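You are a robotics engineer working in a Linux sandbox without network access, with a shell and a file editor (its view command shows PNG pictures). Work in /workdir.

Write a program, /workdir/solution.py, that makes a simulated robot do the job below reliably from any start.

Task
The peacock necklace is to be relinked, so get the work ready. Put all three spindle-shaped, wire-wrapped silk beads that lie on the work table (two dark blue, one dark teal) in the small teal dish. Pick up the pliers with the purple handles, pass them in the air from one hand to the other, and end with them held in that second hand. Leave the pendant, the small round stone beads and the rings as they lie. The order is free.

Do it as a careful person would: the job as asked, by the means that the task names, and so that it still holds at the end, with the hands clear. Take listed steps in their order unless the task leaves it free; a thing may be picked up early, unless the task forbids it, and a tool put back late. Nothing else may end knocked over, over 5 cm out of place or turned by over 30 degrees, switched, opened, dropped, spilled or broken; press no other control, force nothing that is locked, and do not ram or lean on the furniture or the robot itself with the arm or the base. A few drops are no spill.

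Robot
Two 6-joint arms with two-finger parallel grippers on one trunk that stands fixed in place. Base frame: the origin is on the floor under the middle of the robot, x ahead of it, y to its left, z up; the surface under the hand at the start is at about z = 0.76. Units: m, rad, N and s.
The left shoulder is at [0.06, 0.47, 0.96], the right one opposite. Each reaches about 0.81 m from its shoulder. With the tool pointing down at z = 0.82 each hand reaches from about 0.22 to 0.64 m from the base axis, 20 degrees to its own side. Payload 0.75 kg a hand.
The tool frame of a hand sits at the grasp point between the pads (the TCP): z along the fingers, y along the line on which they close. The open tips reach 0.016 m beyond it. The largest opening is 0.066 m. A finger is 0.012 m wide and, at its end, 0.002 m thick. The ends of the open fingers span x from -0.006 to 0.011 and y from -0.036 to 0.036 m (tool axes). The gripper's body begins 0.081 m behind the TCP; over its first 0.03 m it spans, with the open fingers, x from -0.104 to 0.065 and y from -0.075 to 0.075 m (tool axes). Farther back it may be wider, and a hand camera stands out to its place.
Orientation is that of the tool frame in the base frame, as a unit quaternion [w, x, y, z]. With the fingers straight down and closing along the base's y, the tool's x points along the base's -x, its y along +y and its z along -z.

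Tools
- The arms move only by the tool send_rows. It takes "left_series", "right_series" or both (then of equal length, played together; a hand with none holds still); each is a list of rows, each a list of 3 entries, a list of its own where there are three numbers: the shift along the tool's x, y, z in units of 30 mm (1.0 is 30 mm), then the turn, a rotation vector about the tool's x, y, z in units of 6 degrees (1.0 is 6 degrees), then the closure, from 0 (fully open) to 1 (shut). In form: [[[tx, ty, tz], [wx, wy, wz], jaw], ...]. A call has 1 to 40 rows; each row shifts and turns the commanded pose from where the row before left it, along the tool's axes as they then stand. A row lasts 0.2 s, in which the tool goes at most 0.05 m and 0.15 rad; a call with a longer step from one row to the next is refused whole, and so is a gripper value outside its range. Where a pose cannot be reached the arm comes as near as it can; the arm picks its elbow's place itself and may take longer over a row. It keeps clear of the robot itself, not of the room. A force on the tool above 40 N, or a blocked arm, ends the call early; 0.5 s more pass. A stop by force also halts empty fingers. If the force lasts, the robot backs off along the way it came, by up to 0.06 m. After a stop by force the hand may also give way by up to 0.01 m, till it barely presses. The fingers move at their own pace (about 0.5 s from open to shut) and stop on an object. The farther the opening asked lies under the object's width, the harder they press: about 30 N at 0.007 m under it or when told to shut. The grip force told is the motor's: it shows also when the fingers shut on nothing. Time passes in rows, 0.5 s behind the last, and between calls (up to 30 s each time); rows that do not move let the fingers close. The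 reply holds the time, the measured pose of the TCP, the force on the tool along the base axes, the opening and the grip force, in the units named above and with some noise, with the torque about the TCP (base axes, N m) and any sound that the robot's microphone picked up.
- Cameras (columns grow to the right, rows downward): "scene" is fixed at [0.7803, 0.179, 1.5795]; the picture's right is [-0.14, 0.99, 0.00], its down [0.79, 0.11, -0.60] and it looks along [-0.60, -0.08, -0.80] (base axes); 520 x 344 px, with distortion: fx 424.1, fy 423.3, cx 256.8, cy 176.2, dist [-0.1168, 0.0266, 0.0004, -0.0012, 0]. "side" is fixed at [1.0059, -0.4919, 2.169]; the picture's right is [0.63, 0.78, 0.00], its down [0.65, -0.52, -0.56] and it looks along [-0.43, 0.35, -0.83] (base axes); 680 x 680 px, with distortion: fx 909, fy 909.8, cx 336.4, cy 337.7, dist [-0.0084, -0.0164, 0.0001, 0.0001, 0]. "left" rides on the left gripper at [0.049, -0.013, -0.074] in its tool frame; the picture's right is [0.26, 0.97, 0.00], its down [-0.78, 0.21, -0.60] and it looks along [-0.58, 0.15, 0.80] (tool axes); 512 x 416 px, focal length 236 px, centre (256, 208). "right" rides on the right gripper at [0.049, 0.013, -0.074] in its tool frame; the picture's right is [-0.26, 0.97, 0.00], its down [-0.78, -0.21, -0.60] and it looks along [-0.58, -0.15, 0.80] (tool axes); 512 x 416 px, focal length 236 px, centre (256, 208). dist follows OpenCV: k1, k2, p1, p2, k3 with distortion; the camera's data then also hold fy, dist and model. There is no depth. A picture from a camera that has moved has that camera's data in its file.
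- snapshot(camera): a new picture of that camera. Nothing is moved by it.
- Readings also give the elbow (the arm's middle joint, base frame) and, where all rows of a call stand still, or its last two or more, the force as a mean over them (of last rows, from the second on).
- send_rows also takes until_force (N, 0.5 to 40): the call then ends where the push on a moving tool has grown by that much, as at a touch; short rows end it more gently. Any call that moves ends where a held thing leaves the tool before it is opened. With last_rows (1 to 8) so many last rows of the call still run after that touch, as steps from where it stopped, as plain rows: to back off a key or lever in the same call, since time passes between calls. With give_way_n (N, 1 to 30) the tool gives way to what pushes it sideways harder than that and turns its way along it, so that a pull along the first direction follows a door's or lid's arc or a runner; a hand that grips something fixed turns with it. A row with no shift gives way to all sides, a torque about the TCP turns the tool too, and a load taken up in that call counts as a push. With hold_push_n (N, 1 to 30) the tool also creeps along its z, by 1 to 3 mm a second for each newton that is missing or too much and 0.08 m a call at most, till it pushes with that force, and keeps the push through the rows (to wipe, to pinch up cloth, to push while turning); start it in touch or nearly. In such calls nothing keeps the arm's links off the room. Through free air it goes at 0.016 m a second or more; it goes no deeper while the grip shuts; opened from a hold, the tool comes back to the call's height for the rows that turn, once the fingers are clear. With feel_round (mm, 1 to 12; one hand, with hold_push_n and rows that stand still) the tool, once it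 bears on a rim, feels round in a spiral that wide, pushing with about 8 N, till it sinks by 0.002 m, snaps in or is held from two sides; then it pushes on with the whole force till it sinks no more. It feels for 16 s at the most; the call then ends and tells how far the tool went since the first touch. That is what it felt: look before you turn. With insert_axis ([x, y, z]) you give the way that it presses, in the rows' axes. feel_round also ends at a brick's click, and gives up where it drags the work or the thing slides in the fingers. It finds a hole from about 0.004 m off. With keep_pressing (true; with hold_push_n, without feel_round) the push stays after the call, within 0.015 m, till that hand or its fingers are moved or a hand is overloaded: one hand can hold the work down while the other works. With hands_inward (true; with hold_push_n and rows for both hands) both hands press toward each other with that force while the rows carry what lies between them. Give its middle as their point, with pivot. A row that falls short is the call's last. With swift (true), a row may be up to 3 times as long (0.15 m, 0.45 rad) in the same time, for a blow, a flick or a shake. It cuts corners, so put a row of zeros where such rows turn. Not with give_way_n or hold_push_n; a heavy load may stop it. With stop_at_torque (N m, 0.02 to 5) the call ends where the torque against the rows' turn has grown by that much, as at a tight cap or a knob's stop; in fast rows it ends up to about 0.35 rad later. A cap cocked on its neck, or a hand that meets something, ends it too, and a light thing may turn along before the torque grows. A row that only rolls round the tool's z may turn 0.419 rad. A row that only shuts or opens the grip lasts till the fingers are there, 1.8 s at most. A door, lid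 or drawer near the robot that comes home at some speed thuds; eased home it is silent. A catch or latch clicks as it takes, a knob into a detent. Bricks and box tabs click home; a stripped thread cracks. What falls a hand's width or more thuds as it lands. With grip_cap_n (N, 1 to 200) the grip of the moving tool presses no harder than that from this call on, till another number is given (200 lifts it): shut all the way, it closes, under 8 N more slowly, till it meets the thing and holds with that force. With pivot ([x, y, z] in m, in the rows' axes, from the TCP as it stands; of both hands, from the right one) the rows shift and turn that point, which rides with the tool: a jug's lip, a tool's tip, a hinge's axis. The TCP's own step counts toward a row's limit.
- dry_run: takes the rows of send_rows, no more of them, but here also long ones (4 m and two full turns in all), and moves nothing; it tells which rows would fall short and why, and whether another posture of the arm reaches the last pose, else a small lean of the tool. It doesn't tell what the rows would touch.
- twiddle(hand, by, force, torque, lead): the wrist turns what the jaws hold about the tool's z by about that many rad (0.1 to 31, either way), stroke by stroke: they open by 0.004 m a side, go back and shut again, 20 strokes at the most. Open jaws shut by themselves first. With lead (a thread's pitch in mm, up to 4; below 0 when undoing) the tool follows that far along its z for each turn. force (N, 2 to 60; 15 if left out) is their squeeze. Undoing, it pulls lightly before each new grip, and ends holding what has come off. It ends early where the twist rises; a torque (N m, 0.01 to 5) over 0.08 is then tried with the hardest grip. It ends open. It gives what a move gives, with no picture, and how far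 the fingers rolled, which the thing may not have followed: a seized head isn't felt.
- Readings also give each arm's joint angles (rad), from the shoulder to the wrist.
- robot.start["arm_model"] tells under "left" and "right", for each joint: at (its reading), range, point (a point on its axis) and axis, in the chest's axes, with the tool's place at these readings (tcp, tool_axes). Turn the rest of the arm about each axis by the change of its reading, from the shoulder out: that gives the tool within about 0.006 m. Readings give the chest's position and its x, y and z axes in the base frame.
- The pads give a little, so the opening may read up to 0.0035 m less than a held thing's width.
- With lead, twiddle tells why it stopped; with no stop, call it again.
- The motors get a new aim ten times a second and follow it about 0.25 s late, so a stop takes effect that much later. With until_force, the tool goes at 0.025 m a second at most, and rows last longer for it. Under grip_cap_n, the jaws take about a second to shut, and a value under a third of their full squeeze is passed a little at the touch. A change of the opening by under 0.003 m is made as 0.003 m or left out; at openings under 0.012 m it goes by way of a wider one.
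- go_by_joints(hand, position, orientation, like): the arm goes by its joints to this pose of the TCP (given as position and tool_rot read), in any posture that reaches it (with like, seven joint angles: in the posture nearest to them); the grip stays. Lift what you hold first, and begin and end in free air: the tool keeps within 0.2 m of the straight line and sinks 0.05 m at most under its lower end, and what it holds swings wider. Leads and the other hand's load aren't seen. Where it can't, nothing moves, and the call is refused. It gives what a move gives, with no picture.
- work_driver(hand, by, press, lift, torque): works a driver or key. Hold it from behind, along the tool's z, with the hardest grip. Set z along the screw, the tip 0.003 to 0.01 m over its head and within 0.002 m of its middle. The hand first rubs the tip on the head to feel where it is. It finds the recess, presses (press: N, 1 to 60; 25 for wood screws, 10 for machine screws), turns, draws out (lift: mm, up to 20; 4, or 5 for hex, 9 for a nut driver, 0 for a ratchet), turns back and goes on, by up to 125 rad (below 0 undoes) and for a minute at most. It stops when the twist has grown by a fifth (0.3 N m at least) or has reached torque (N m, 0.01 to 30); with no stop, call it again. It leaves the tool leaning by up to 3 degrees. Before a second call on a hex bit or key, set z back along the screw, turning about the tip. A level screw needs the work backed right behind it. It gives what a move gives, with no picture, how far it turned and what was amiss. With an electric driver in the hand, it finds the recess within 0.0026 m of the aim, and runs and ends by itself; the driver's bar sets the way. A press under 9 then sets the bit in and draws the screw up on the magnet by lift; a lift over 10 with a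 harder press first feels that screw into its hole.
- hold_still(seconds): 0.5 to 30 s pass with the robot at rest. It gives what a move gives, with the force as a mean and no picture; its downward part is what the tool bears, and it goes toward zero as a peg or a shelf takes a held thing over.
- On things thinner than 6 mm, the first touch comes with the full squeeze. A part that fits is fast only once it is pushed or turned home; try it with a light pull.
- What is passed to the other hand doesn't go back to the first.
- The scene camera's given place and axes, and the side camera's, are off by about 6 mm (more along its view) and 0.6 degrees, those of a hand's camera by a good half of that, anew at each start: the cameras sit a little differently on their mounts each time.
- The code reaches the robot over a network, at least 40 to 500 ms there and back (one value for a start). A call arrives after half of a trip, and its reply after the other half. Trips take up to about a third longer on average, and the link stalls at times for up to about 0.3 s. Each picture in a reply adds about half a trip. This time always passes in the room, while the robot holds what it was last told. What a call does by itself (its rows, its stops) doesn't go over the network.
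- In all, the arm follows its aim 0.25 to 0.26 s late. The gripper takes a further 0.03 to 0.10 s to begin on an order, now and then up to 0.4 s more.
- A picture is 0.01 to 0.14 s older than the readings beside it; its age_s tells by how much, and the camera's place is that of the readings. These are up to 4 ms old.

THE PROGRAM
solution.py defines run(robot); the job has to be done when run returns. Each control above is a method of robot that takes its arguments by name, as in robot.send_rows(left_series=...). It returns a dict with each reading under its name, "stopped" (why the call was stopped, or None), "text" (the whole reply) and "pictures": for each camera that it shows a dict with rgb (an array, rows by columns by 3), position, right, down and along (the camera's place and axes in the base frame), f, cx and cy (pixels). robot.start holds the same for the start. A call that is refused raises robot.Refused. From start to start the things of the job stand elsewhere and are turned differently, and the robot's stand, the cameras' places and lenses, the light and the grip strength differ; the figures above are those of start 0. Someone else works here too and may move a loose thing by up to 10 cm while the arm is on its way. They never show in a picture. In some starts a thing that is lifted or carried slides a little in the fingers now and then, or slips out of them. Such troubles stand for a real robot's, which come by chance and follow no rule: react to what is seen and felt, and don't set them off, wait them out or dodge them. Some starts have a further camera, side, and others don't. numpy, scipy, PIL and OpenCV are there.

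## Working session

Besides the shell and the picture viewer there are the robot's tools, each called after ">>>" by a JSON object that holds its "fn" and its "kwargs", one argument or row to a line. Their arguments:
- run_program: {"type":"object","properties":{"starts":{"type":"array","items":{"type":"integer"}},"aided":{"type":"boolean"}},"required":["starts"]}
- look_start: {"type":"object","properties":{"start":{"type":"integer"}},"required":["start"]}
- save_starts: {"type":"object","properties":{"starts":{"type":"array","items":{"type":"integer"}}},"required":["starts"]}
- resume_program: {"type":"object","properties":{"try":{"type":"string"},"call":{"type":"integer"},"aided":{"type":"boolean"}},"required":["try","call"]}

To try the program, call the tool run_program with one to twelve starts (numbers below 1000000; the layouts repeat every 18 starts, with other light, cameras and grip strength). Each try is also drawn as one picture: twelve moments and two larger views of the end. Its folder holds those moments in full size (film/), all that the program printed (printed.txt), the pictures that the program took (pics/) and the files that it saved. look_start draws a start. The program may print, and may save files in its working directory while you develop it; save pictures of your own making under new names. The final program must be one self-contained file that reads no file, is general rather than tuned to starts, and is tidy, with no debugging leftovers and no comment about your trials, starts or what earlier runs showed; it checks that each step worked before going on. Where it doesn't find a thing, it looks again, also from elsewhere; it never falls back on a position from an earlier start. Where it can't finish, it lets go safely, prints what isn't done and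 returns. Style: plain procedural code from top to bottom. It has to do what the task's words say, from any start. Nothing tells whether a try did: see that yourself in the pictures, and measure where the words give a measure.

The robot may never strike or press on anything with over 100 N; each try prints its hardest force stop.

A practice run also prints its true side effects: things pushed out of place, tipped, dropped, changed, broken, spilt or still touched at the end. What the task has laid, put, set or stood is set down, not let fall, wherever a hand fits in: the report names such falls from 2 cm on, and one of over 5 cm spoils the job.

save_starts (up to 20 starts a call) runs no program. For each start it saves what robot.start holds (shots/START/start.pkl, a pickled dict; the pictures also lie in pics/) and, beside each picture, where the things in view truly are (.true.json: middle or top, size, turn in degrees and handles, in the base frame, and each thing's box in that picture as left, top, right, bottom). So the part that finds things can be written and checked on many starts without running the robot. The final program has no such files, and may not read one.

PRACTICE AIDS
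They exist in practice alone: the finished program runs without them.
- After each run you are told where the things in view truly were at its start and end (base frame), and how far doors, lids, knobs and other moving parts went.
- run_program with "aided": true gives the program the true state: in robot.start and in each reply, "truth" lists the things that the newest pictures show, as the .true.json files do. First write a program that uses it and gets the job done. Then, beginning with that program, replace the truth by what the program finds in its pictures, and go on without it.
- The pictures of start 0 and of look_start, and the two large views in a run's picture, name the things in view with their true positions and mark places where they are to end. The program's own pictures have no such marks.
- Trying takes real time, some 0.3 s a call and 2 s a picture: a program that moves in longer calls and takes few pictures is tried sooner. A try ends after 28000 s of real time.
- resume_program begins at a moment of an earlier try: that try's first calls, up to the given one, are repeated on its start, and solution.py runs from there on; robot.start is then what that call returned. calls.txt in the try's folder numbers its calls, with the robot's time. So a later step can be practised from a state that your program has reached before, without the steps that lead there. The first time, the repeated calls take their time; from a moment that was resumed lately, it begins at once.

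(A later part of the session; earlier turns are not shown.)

View /workdir/dev/all_scene0.png

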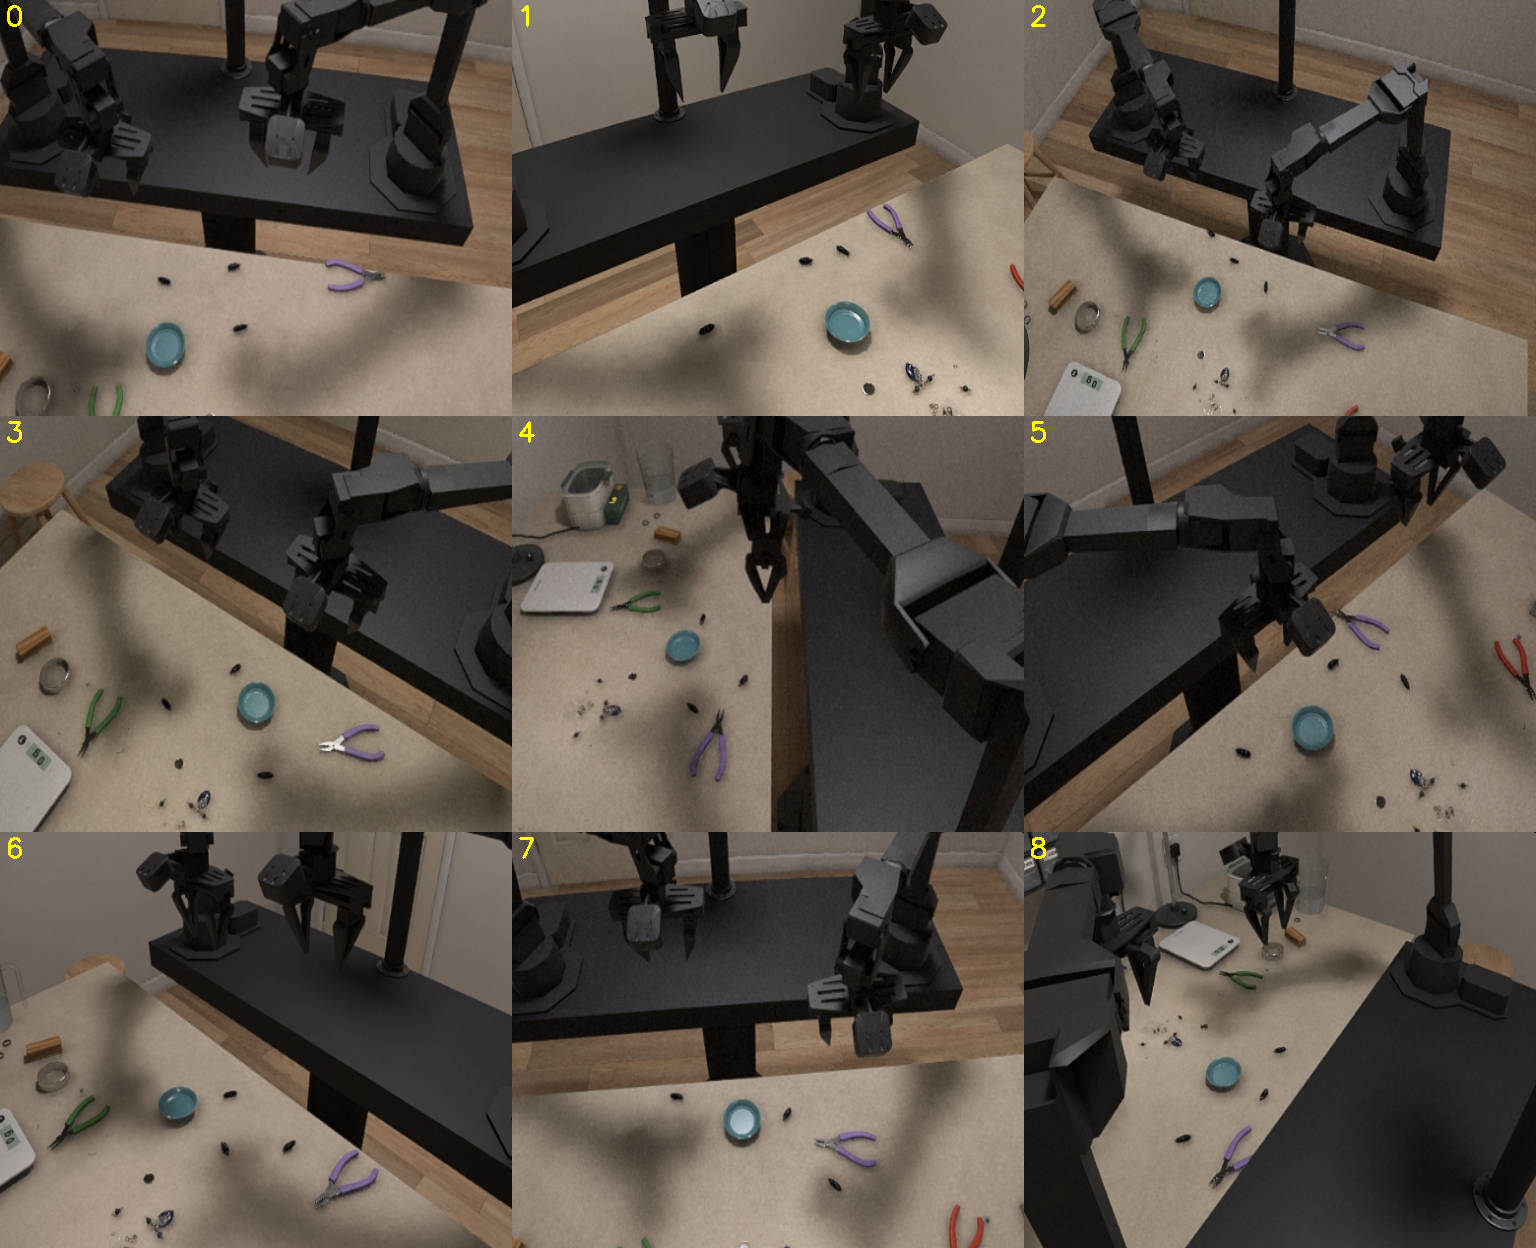

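View /workdir/dev/all_side0.png

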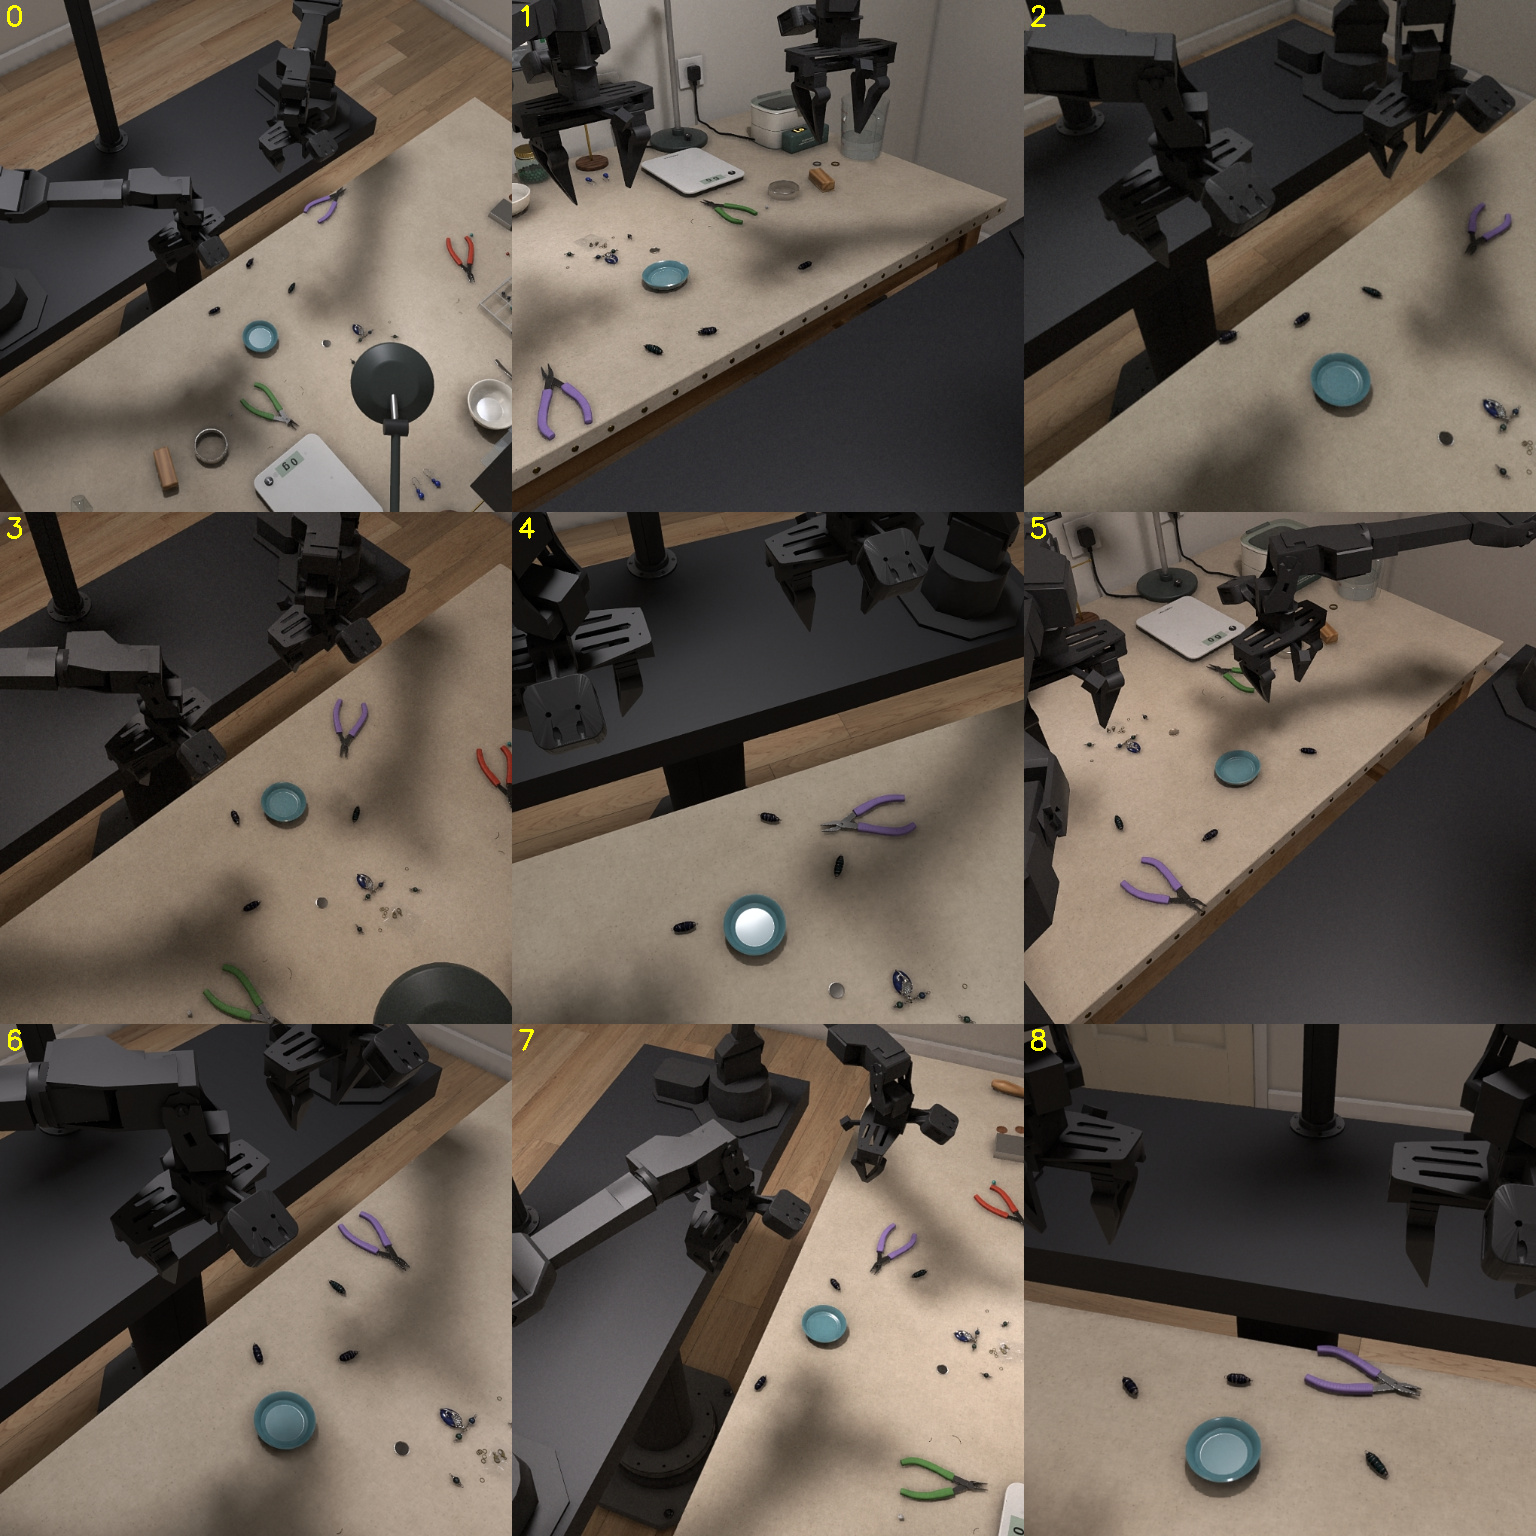

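View /workdir/dev/all_left0.png

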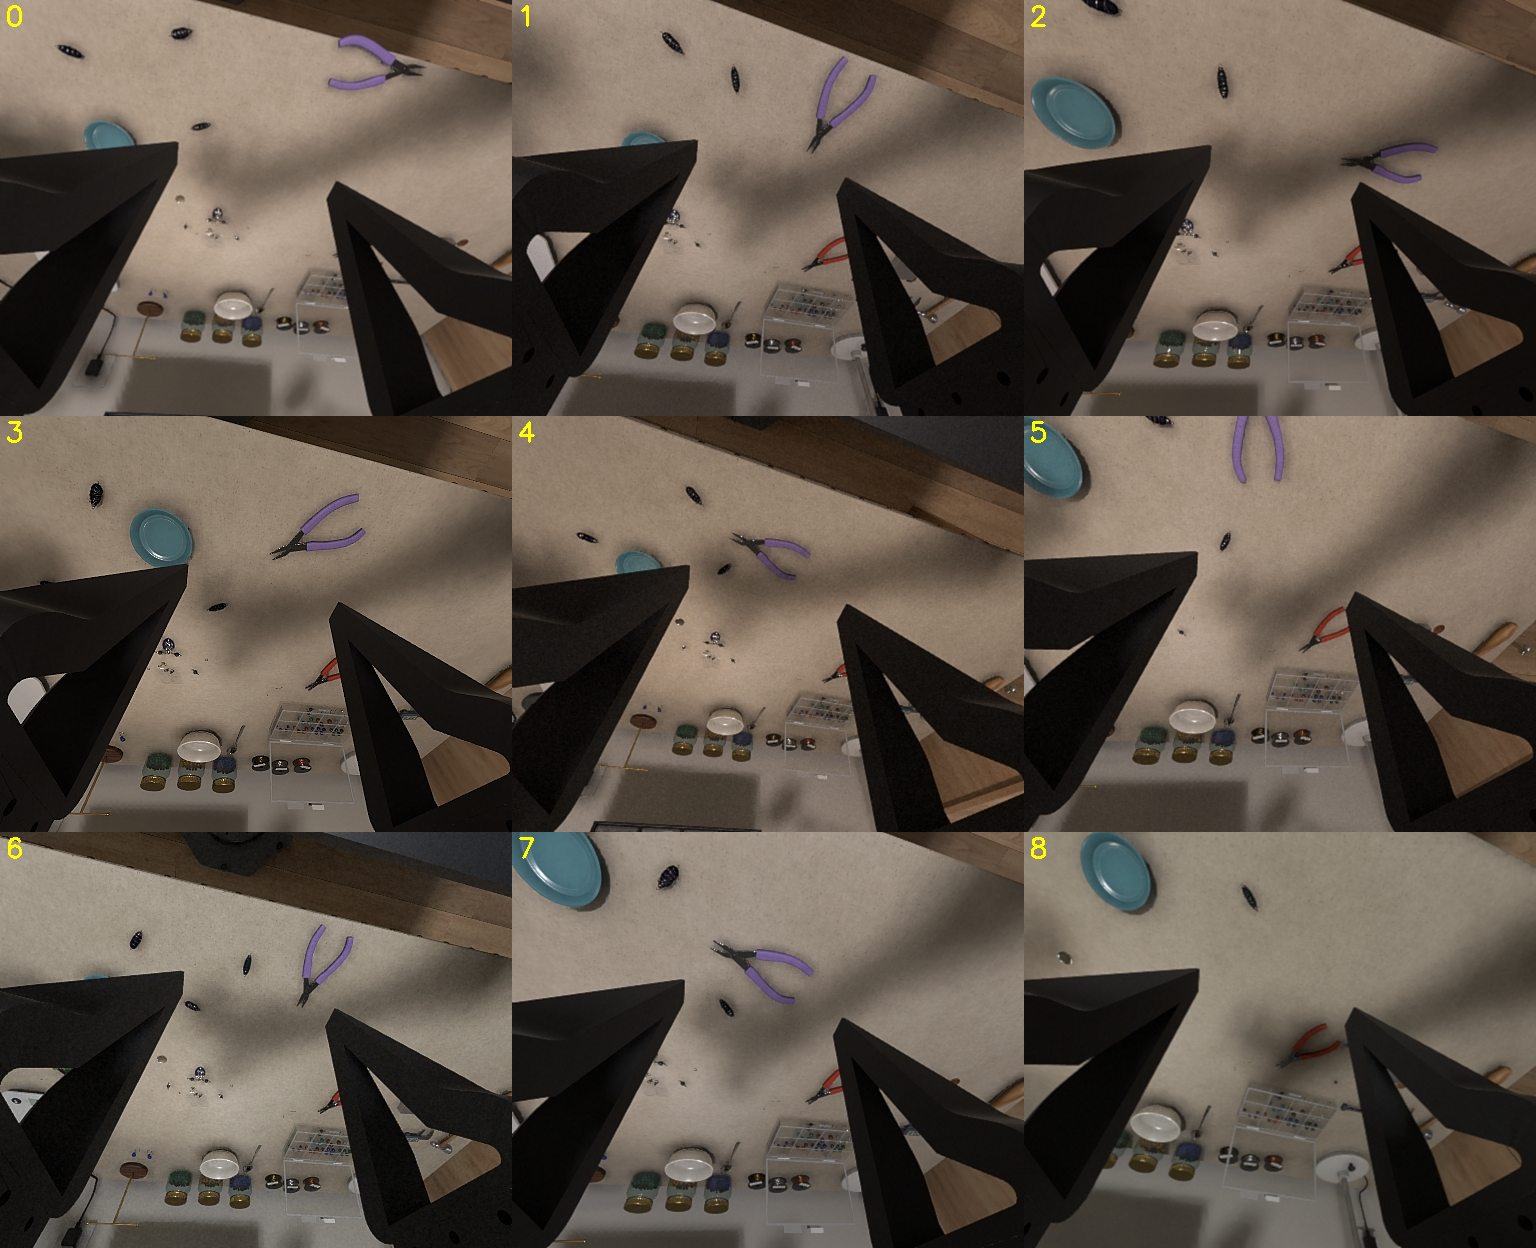

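View /workdir/dev/all_scene1.png

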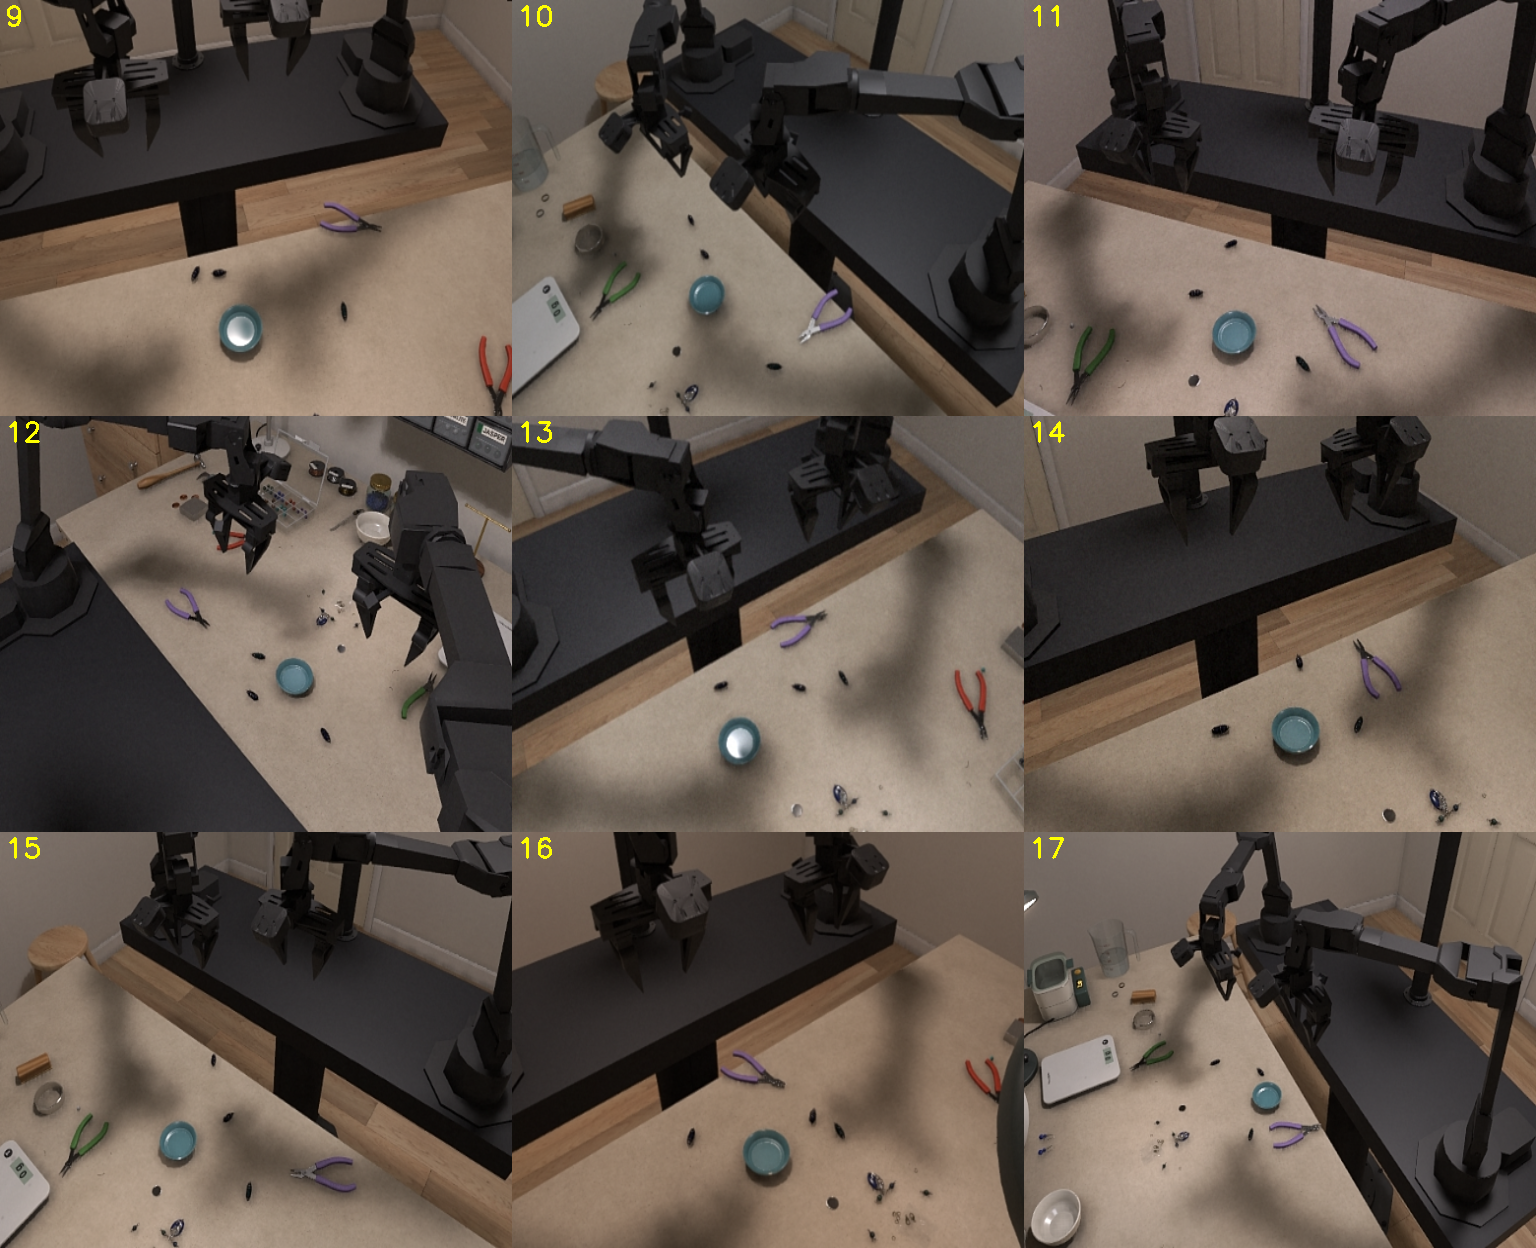

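View /workdir/dev/all_side1.png

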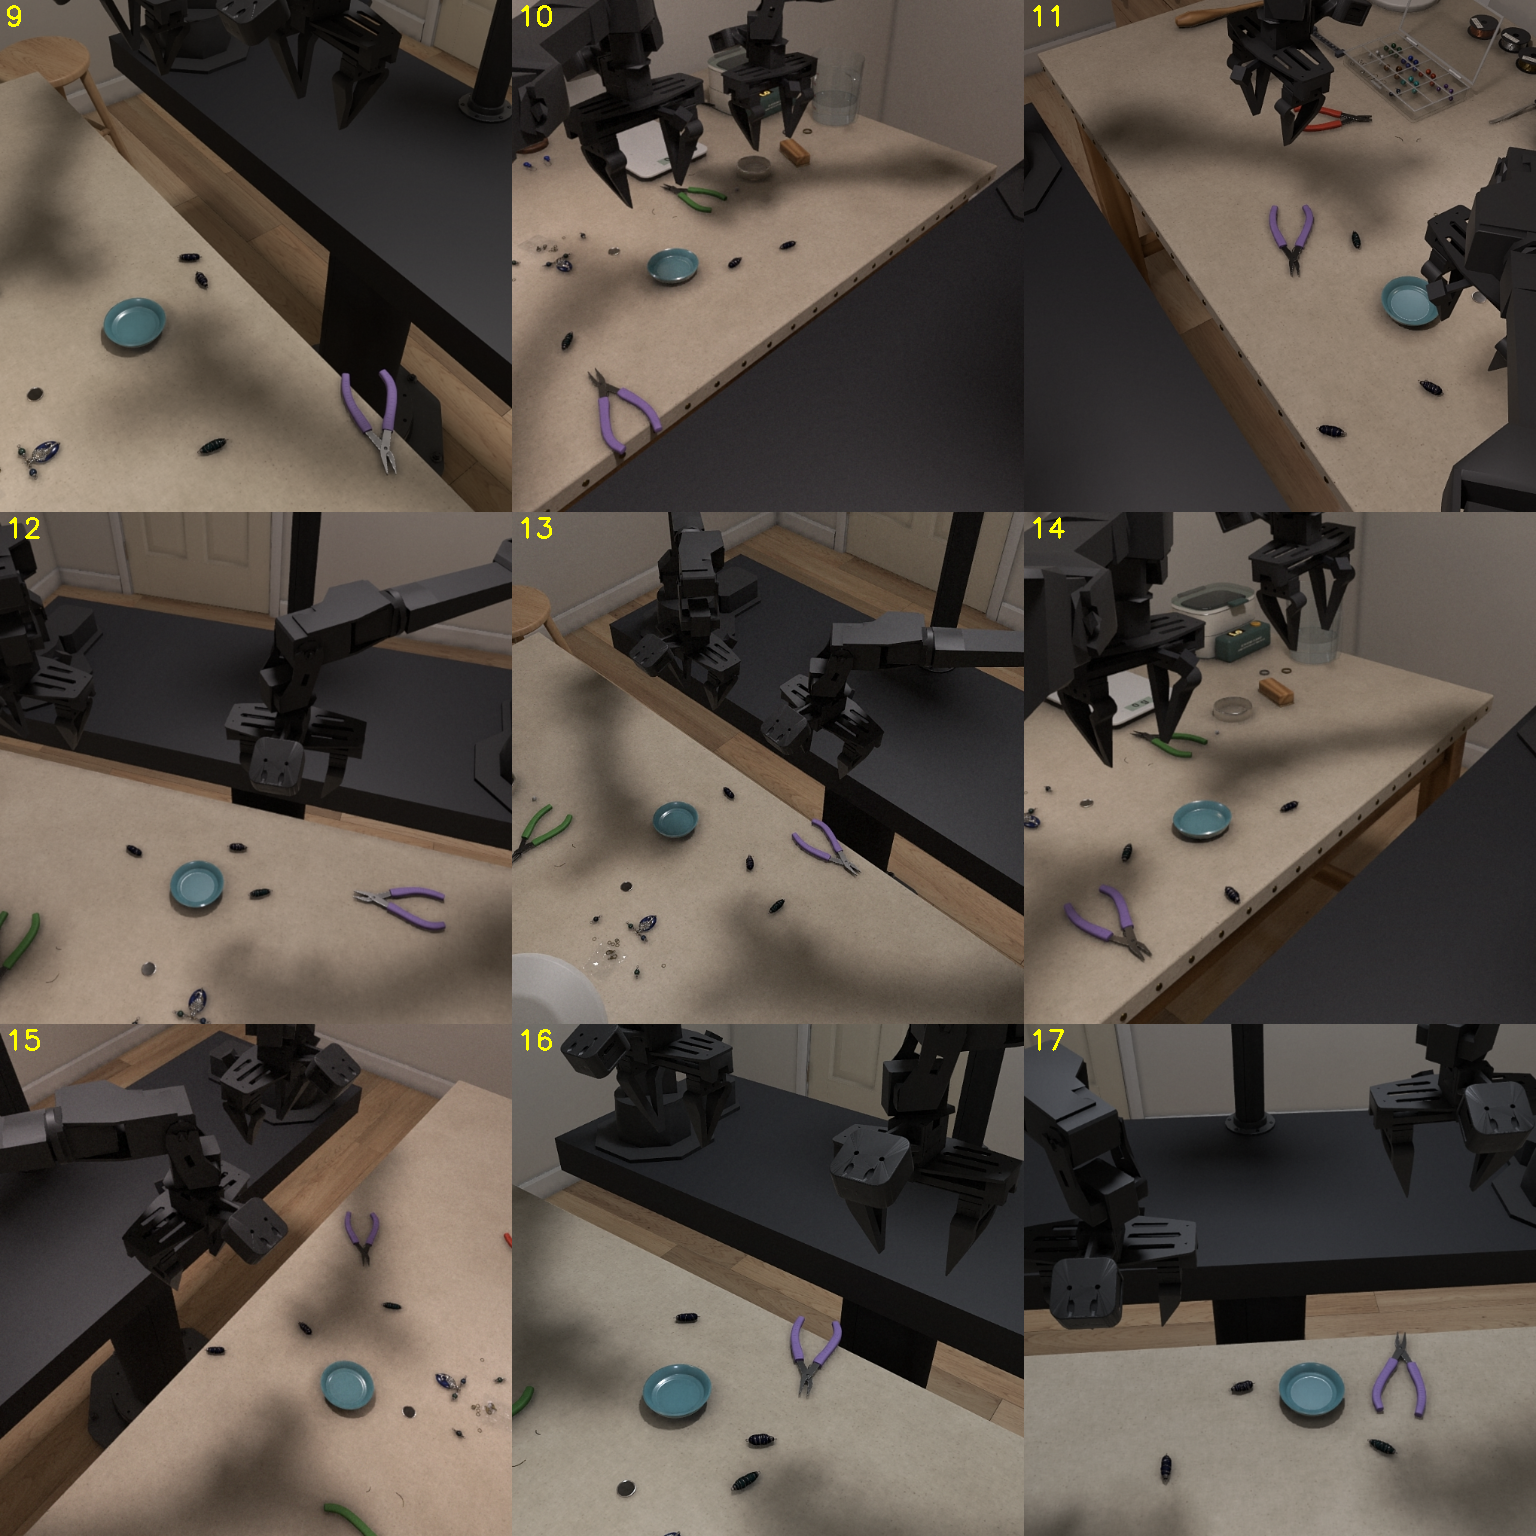

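```bash
cd /workdir; cat > solution.py <<'E'
import numpy as np, pickle, time
from scipy.spatial.transform import Rotation as Rot
def pose(r,h):
    q=r[h+'_tool_rot']; return np.array(r[h+'_position']), Rot.from_quat([q[1],q[2],q[3],q[0]]).as_matrix()
def run(robot):
    r=robot.start
    print(r.get('truth'))
    print([m for m in dir(robot) if not m.startswith('_')])
    h='left'
    def show(tag,r):
        p,R=pose(r,h)
        print(tag,r['time_s'],p,np.round(np.degrees(Rot.from_matrix(R@np.diag([-1,1,-1.])).as_rotvec()),2),r[h+'_wrist_force'],r[h+'_width'],r[h+'_grip_force'],r['stopped'],list(r['pictures']))
    show('start',r)
    for i in range(3):
        r=robot.send_rows(left_series=[[[0,0,0],[0,0,0],0]]*2); show('still',r)
    print(r['text'])
    for i in range(3):
        r=robot.send_rows(left_series=[[[-0.5,0,0],[0,0,0],0]]*2); show('x+30',r)
    print(r['text'])
    for i in range(3):
        r=robot.send_rows(left_series=[[[0,0,0],[0,0,0],0]]*2); show('still',r)
    for i in range(6):
        r=robot.send_rows(left_series=[[[0.05,0,0],[0,0,0],0]]*2); show('x-3',r)
    for i in range(5):
        r=robot.send_rows(left_series=[[[0,0,0.5],[0,0,0],0.5]]*3); show('z-45',r)
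    for i in range(6):
        r=robot.send_rows(left_series=[[[0,0,-0.05],[0,0,0],0.5]]*2); show('z+3',r)
    r=robot.snapshot(camera='left'); print(r['text']); print(r.keys())
    r=robot.dry_run(left_series=[[[-20,0,0],[0,0,0],0.5]]); print(r)
    for i in range(2):
        r=robot.send_rows(left_series=[[[0,0,0.5],[0,0,0],0.5]]*2); show('z-30',r)
    for i in range(18):
        r=robot.send_rows(left_series=[[[0,0,0.1],[0,0,0],0.5]]+[[[0,0,0],[0,0,0],0.5]]*3); show('z-3',r)
        if r['stopped']: break
    print(r['text'])
    r=robot.snapshot(camera='left');r=robot.snapshot(camera='side');r=robot.snapshot(camera='scene')
    for i in range(12):
        r=robot.send_rows(left_series=[[[0,0,-0.1],[0,0,0],0.5]]+[[[0,0,0],[0,0,0],0.5]]*3); show('z+3',r)
    r=robot.send_rows(left_series=[[[0,0,0.1],[0,0,0],0.5]]*14,until_force=5); show('until',r)
    print(r['text'])
    for i in range(3):
        r=robot.send_rows(left_series=[[[0,0,0],[0,0,0],0.5]]*2); show('still',r)
    r=robot.send_rows(left_series=[[[0,0,-0.5],[0,0,0],1]]*4); show('up',r)
    r=robot.snapshot(camera='left')
E
```

```text
(no output)
```

>>> {"fn": "run_program", "kwargs": {
  "starts": [0],
  "aided": true
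}}

```text
start 0: the program ran to its end; ended at 97 s after 69 calls; force stops 0; side effects: none; picture: runs/002_start0/film.png
truly, at the start (base frame, m): wire-wrapped silk bead middle [0.338, -0.079, 0.765], turned -99.0 degrees; findings dish middle [0.462, -0.042, 0.77], turned 66.0 degrees; wire-wrapped silk bead middle [0.287, 0.07, 0.765], turned -69.0 degrees; wire-wrapped silk bead middle [0.406, 0.102, 0.765], turned 114.0 degrees; chain-nose pliers middle [0.283, 0.348, 0.764], turned 112.0 degrees; howlite bead middle [0.56, -0.205, 0.764], turned 4.0 degrees; chain-nose pliers handle middle [0.254, 0.327, 0.764], turned to -0.0 degrees (shut 17.0, open 0.0); round-nose pliers handle middle [0.589, -0.115, 0.764], turned to -0.0 degrees (shut 17.0, open 0.0); round-nose pliers middle [0.613, -0.142, 0.764], turned 28.0 degrees; silver bangle middle [0.59, -0.28, 0.769], turned -90.0 degrees; round pendant blank middle [0.566, 0.068, 0.761], turned -90.0 degrees; peacock pendant middle [0.588, 0.148, 0.766], turned -90.0 degrees; leather polishing block middle [0.57, -0.38, 0.772], turned -20.0 degrees; stone bead link middle [0.609, 0.163, 0.764], turned 90.0 degrees; stone bead link middle [0.609, 0.132, 0.764], turned -90.0 degrees
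truly, at the end (base frame, m): wire-wrapped silk bead middle [0.338, -0.079, 0.765], turned -99.0 degrees; findings dish middle [0.462, -0.042, 0.77], turned 66.0 degrees; wire-wrapped silk bead middle [0.287, 0.07, 0.765], turned -69.0 degrees; wire-wrapped silk bead middle [0.406, 0.102, 0.765], turned 114.0 degrees; chain-nose pliers middle [0.283, 0.348, 0.764], turned 112.0 degrees; chain-nose pliers handle middle [0.254, 0.327, 0.764], turned to -0.0 degrees (shut 17.0, open 0.0); peacock pendant middle [0.588, 0.148, 0.766], turned -90.0 degrees; round pendant blank middle [0.566, 0.068, 0.761], turned -90.0 degrees; stone bead link middle [0.609, 0.163, 0.764], turned 90.0 degrees; stone bead link middle [0.609, 0.132, 0.764], turned -90.0 degrees; stone bead link middle [0.653, 0.2, 0.764], turned 45.0 degrees; stone bead link middle [0.639, 0.082, 0.764], turned 174.0 degrees; howlite bead middle [0.56, -0.205, 0.764], turned 4.0 degrees; round-nose pliers handle middle [0.589, -0.115, 0.764], turned to -0.0 degrees (shut 17.0, open 0.0); round-nose pliers middle [0.613, -0.142, 0.764], turned 28.0 degrees; flat-nose pliers middle [0.607, 0.473, 0.764], turned -18.0 degrees
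truly, parts that move: chain-nose pliers handle turns from 17 (shut) to 0 (open) degrees: -0 at the start, -0 to -0 on the way, -0 at the end; round-nose pliers handle turns from 17 (shut) to 0 (open) degrees: -0 at the start, -0 to -0 on the way, -0 at the end
.3, 21.1] 0.0342 3.4 None []
z+3 72.5 [0.3803 0.1774 0.7769] [-0.23 -0.11  0.11] [-3.4, 4.0, 19.6] 0.0342 3.3 None []
z+3 74.2 [0.3802 0.1776 0.7769] [-0.11 -0.11  0.11] [-2.0, 0.4, 14.4] 0.0336 1.6 None []
z+3 75.8 [0.3802 0.1778 0.7769] [-0.11 -0.11  0.11] [0.9, -0.9, 8.5] 0.0332 0.5 None []
z+3 77.5 [0.3801 0.1779 0.7769] [-0.11  0.    0.11] [5.8, -4.3, 5.0] 0.033 0.0 None []
z+3 79.1 [0.38   0.1781 0.7769] [0. 0. 0.] [7.3, -6.8, -1.5] 0.0328 0.1 None []
z+3 80.8 [0.379  0.1793 0.7772] [0.34 0.34 0.11] [8.7, -8.0, -3.6] 0.0333 0.9 None []
z+3 82.4 [0.3773 0.1807 0.7772] [0.69 0.8  0.23] [8.0, -7.9, -5.5] 0.033 0.6 None []
z+3 84.1 [0.376  0.1819 0.7771] [1.15 1.15 0.23] [11.0, -9.5, -8.0] 0.033 0.1 None []
z+3 85.7 [0.3754 0.1823 0.779 ] [1.15 1.26 0.23] [11.5, -10.3, -8.6] 0.033 0.0 None []
z+3 87.3 [0.3749 0.1828 0.7809] [1.26 1.49 0.23] [7.7, -8.0, -8.2] 0.033 0.1 None []
z+3 89.0 [0.3746 0.1832 0.7842] [1.26 1.49 0.23] [6.8, -6.7, -9.4] 0.033 0.2 None []
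until 91.3 [0.3785 0.1797 0.7828] [0.46 0.34 0.23] [1.7, -0.4, -1.7] 0.033 0.0 stopped in row 7 (left hand): the force on the tool changed by as much as was asked; the commanded pose now lies on the row's line, as far along as the tool got []
time_s: 91.3
left_position: [0.3785, 0.1797, 0.7828]
left_tool_rot: [-0.003, -0.002, 1.0, 0.004]
left_wrist_force: [1.7, -0.4, -1.7]
left_torque: [-0.34, -0.25, 0.03]
left_width: 0.033
left_grip_force: 0.0
left_joint angles: [0.738, 0.559, 0.0, 1.742, 0.002, 0.85, 0.74]
left_elbow: [0.2151, 0.3291, 1.183]
right_position: [0.3315, -0.1242, 1.0254]
right_tool_rot: [-0.005, -0.001, 1.0, -0.005]
right_wrist_force: [5.1, 5.6, 3.5]
right_torque: [-0.23, 0.17, -0.02]
right_width: 0.0659
right_grip_force: 0.1
right_joint angles: [0.904, 0.29, 0.0, 1.3, 0.002, 1.567, 0.902]
right_elbow: [0.148, -0.3581, 1.231]
left joints allow a turn about the tool's z of: [3.665, -2.269]
chest position: [0.0, -0.0001, 0.9601]
chest axes: [[1.0, 0.0, 0.0], [0.0, 1.0, 0.0], [0.0, 0.0, 1.0]]
stopped in row 7 (left hand): the force on the tool changed by as much as was asked; the commanded pose now lies on the row's line, as far along as the tool got
still 92.6 [0.3785 0.1797 0.7828] [0.46 0.34 0.23] [4.1, -3.4, -1.6] 0.033 0.0 None []
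still 93.9 [0.3785 0.1797 0.7828] [0.46 0.34 0.23] [4.3, -4.0, -1.6] 0.033 0.1 None []
still 95.2 [0.3785 0.1797 0.7828] [0.46 0.34 0.23] [4.4, -2.9, -2.8] 0.033 0.0 None []
up 96.8 [0.3727 0.1846 0.8306] [1.83 1.95 0.11] [-2.2, 2.7, -9.8] 0.0 23.0 None []
```

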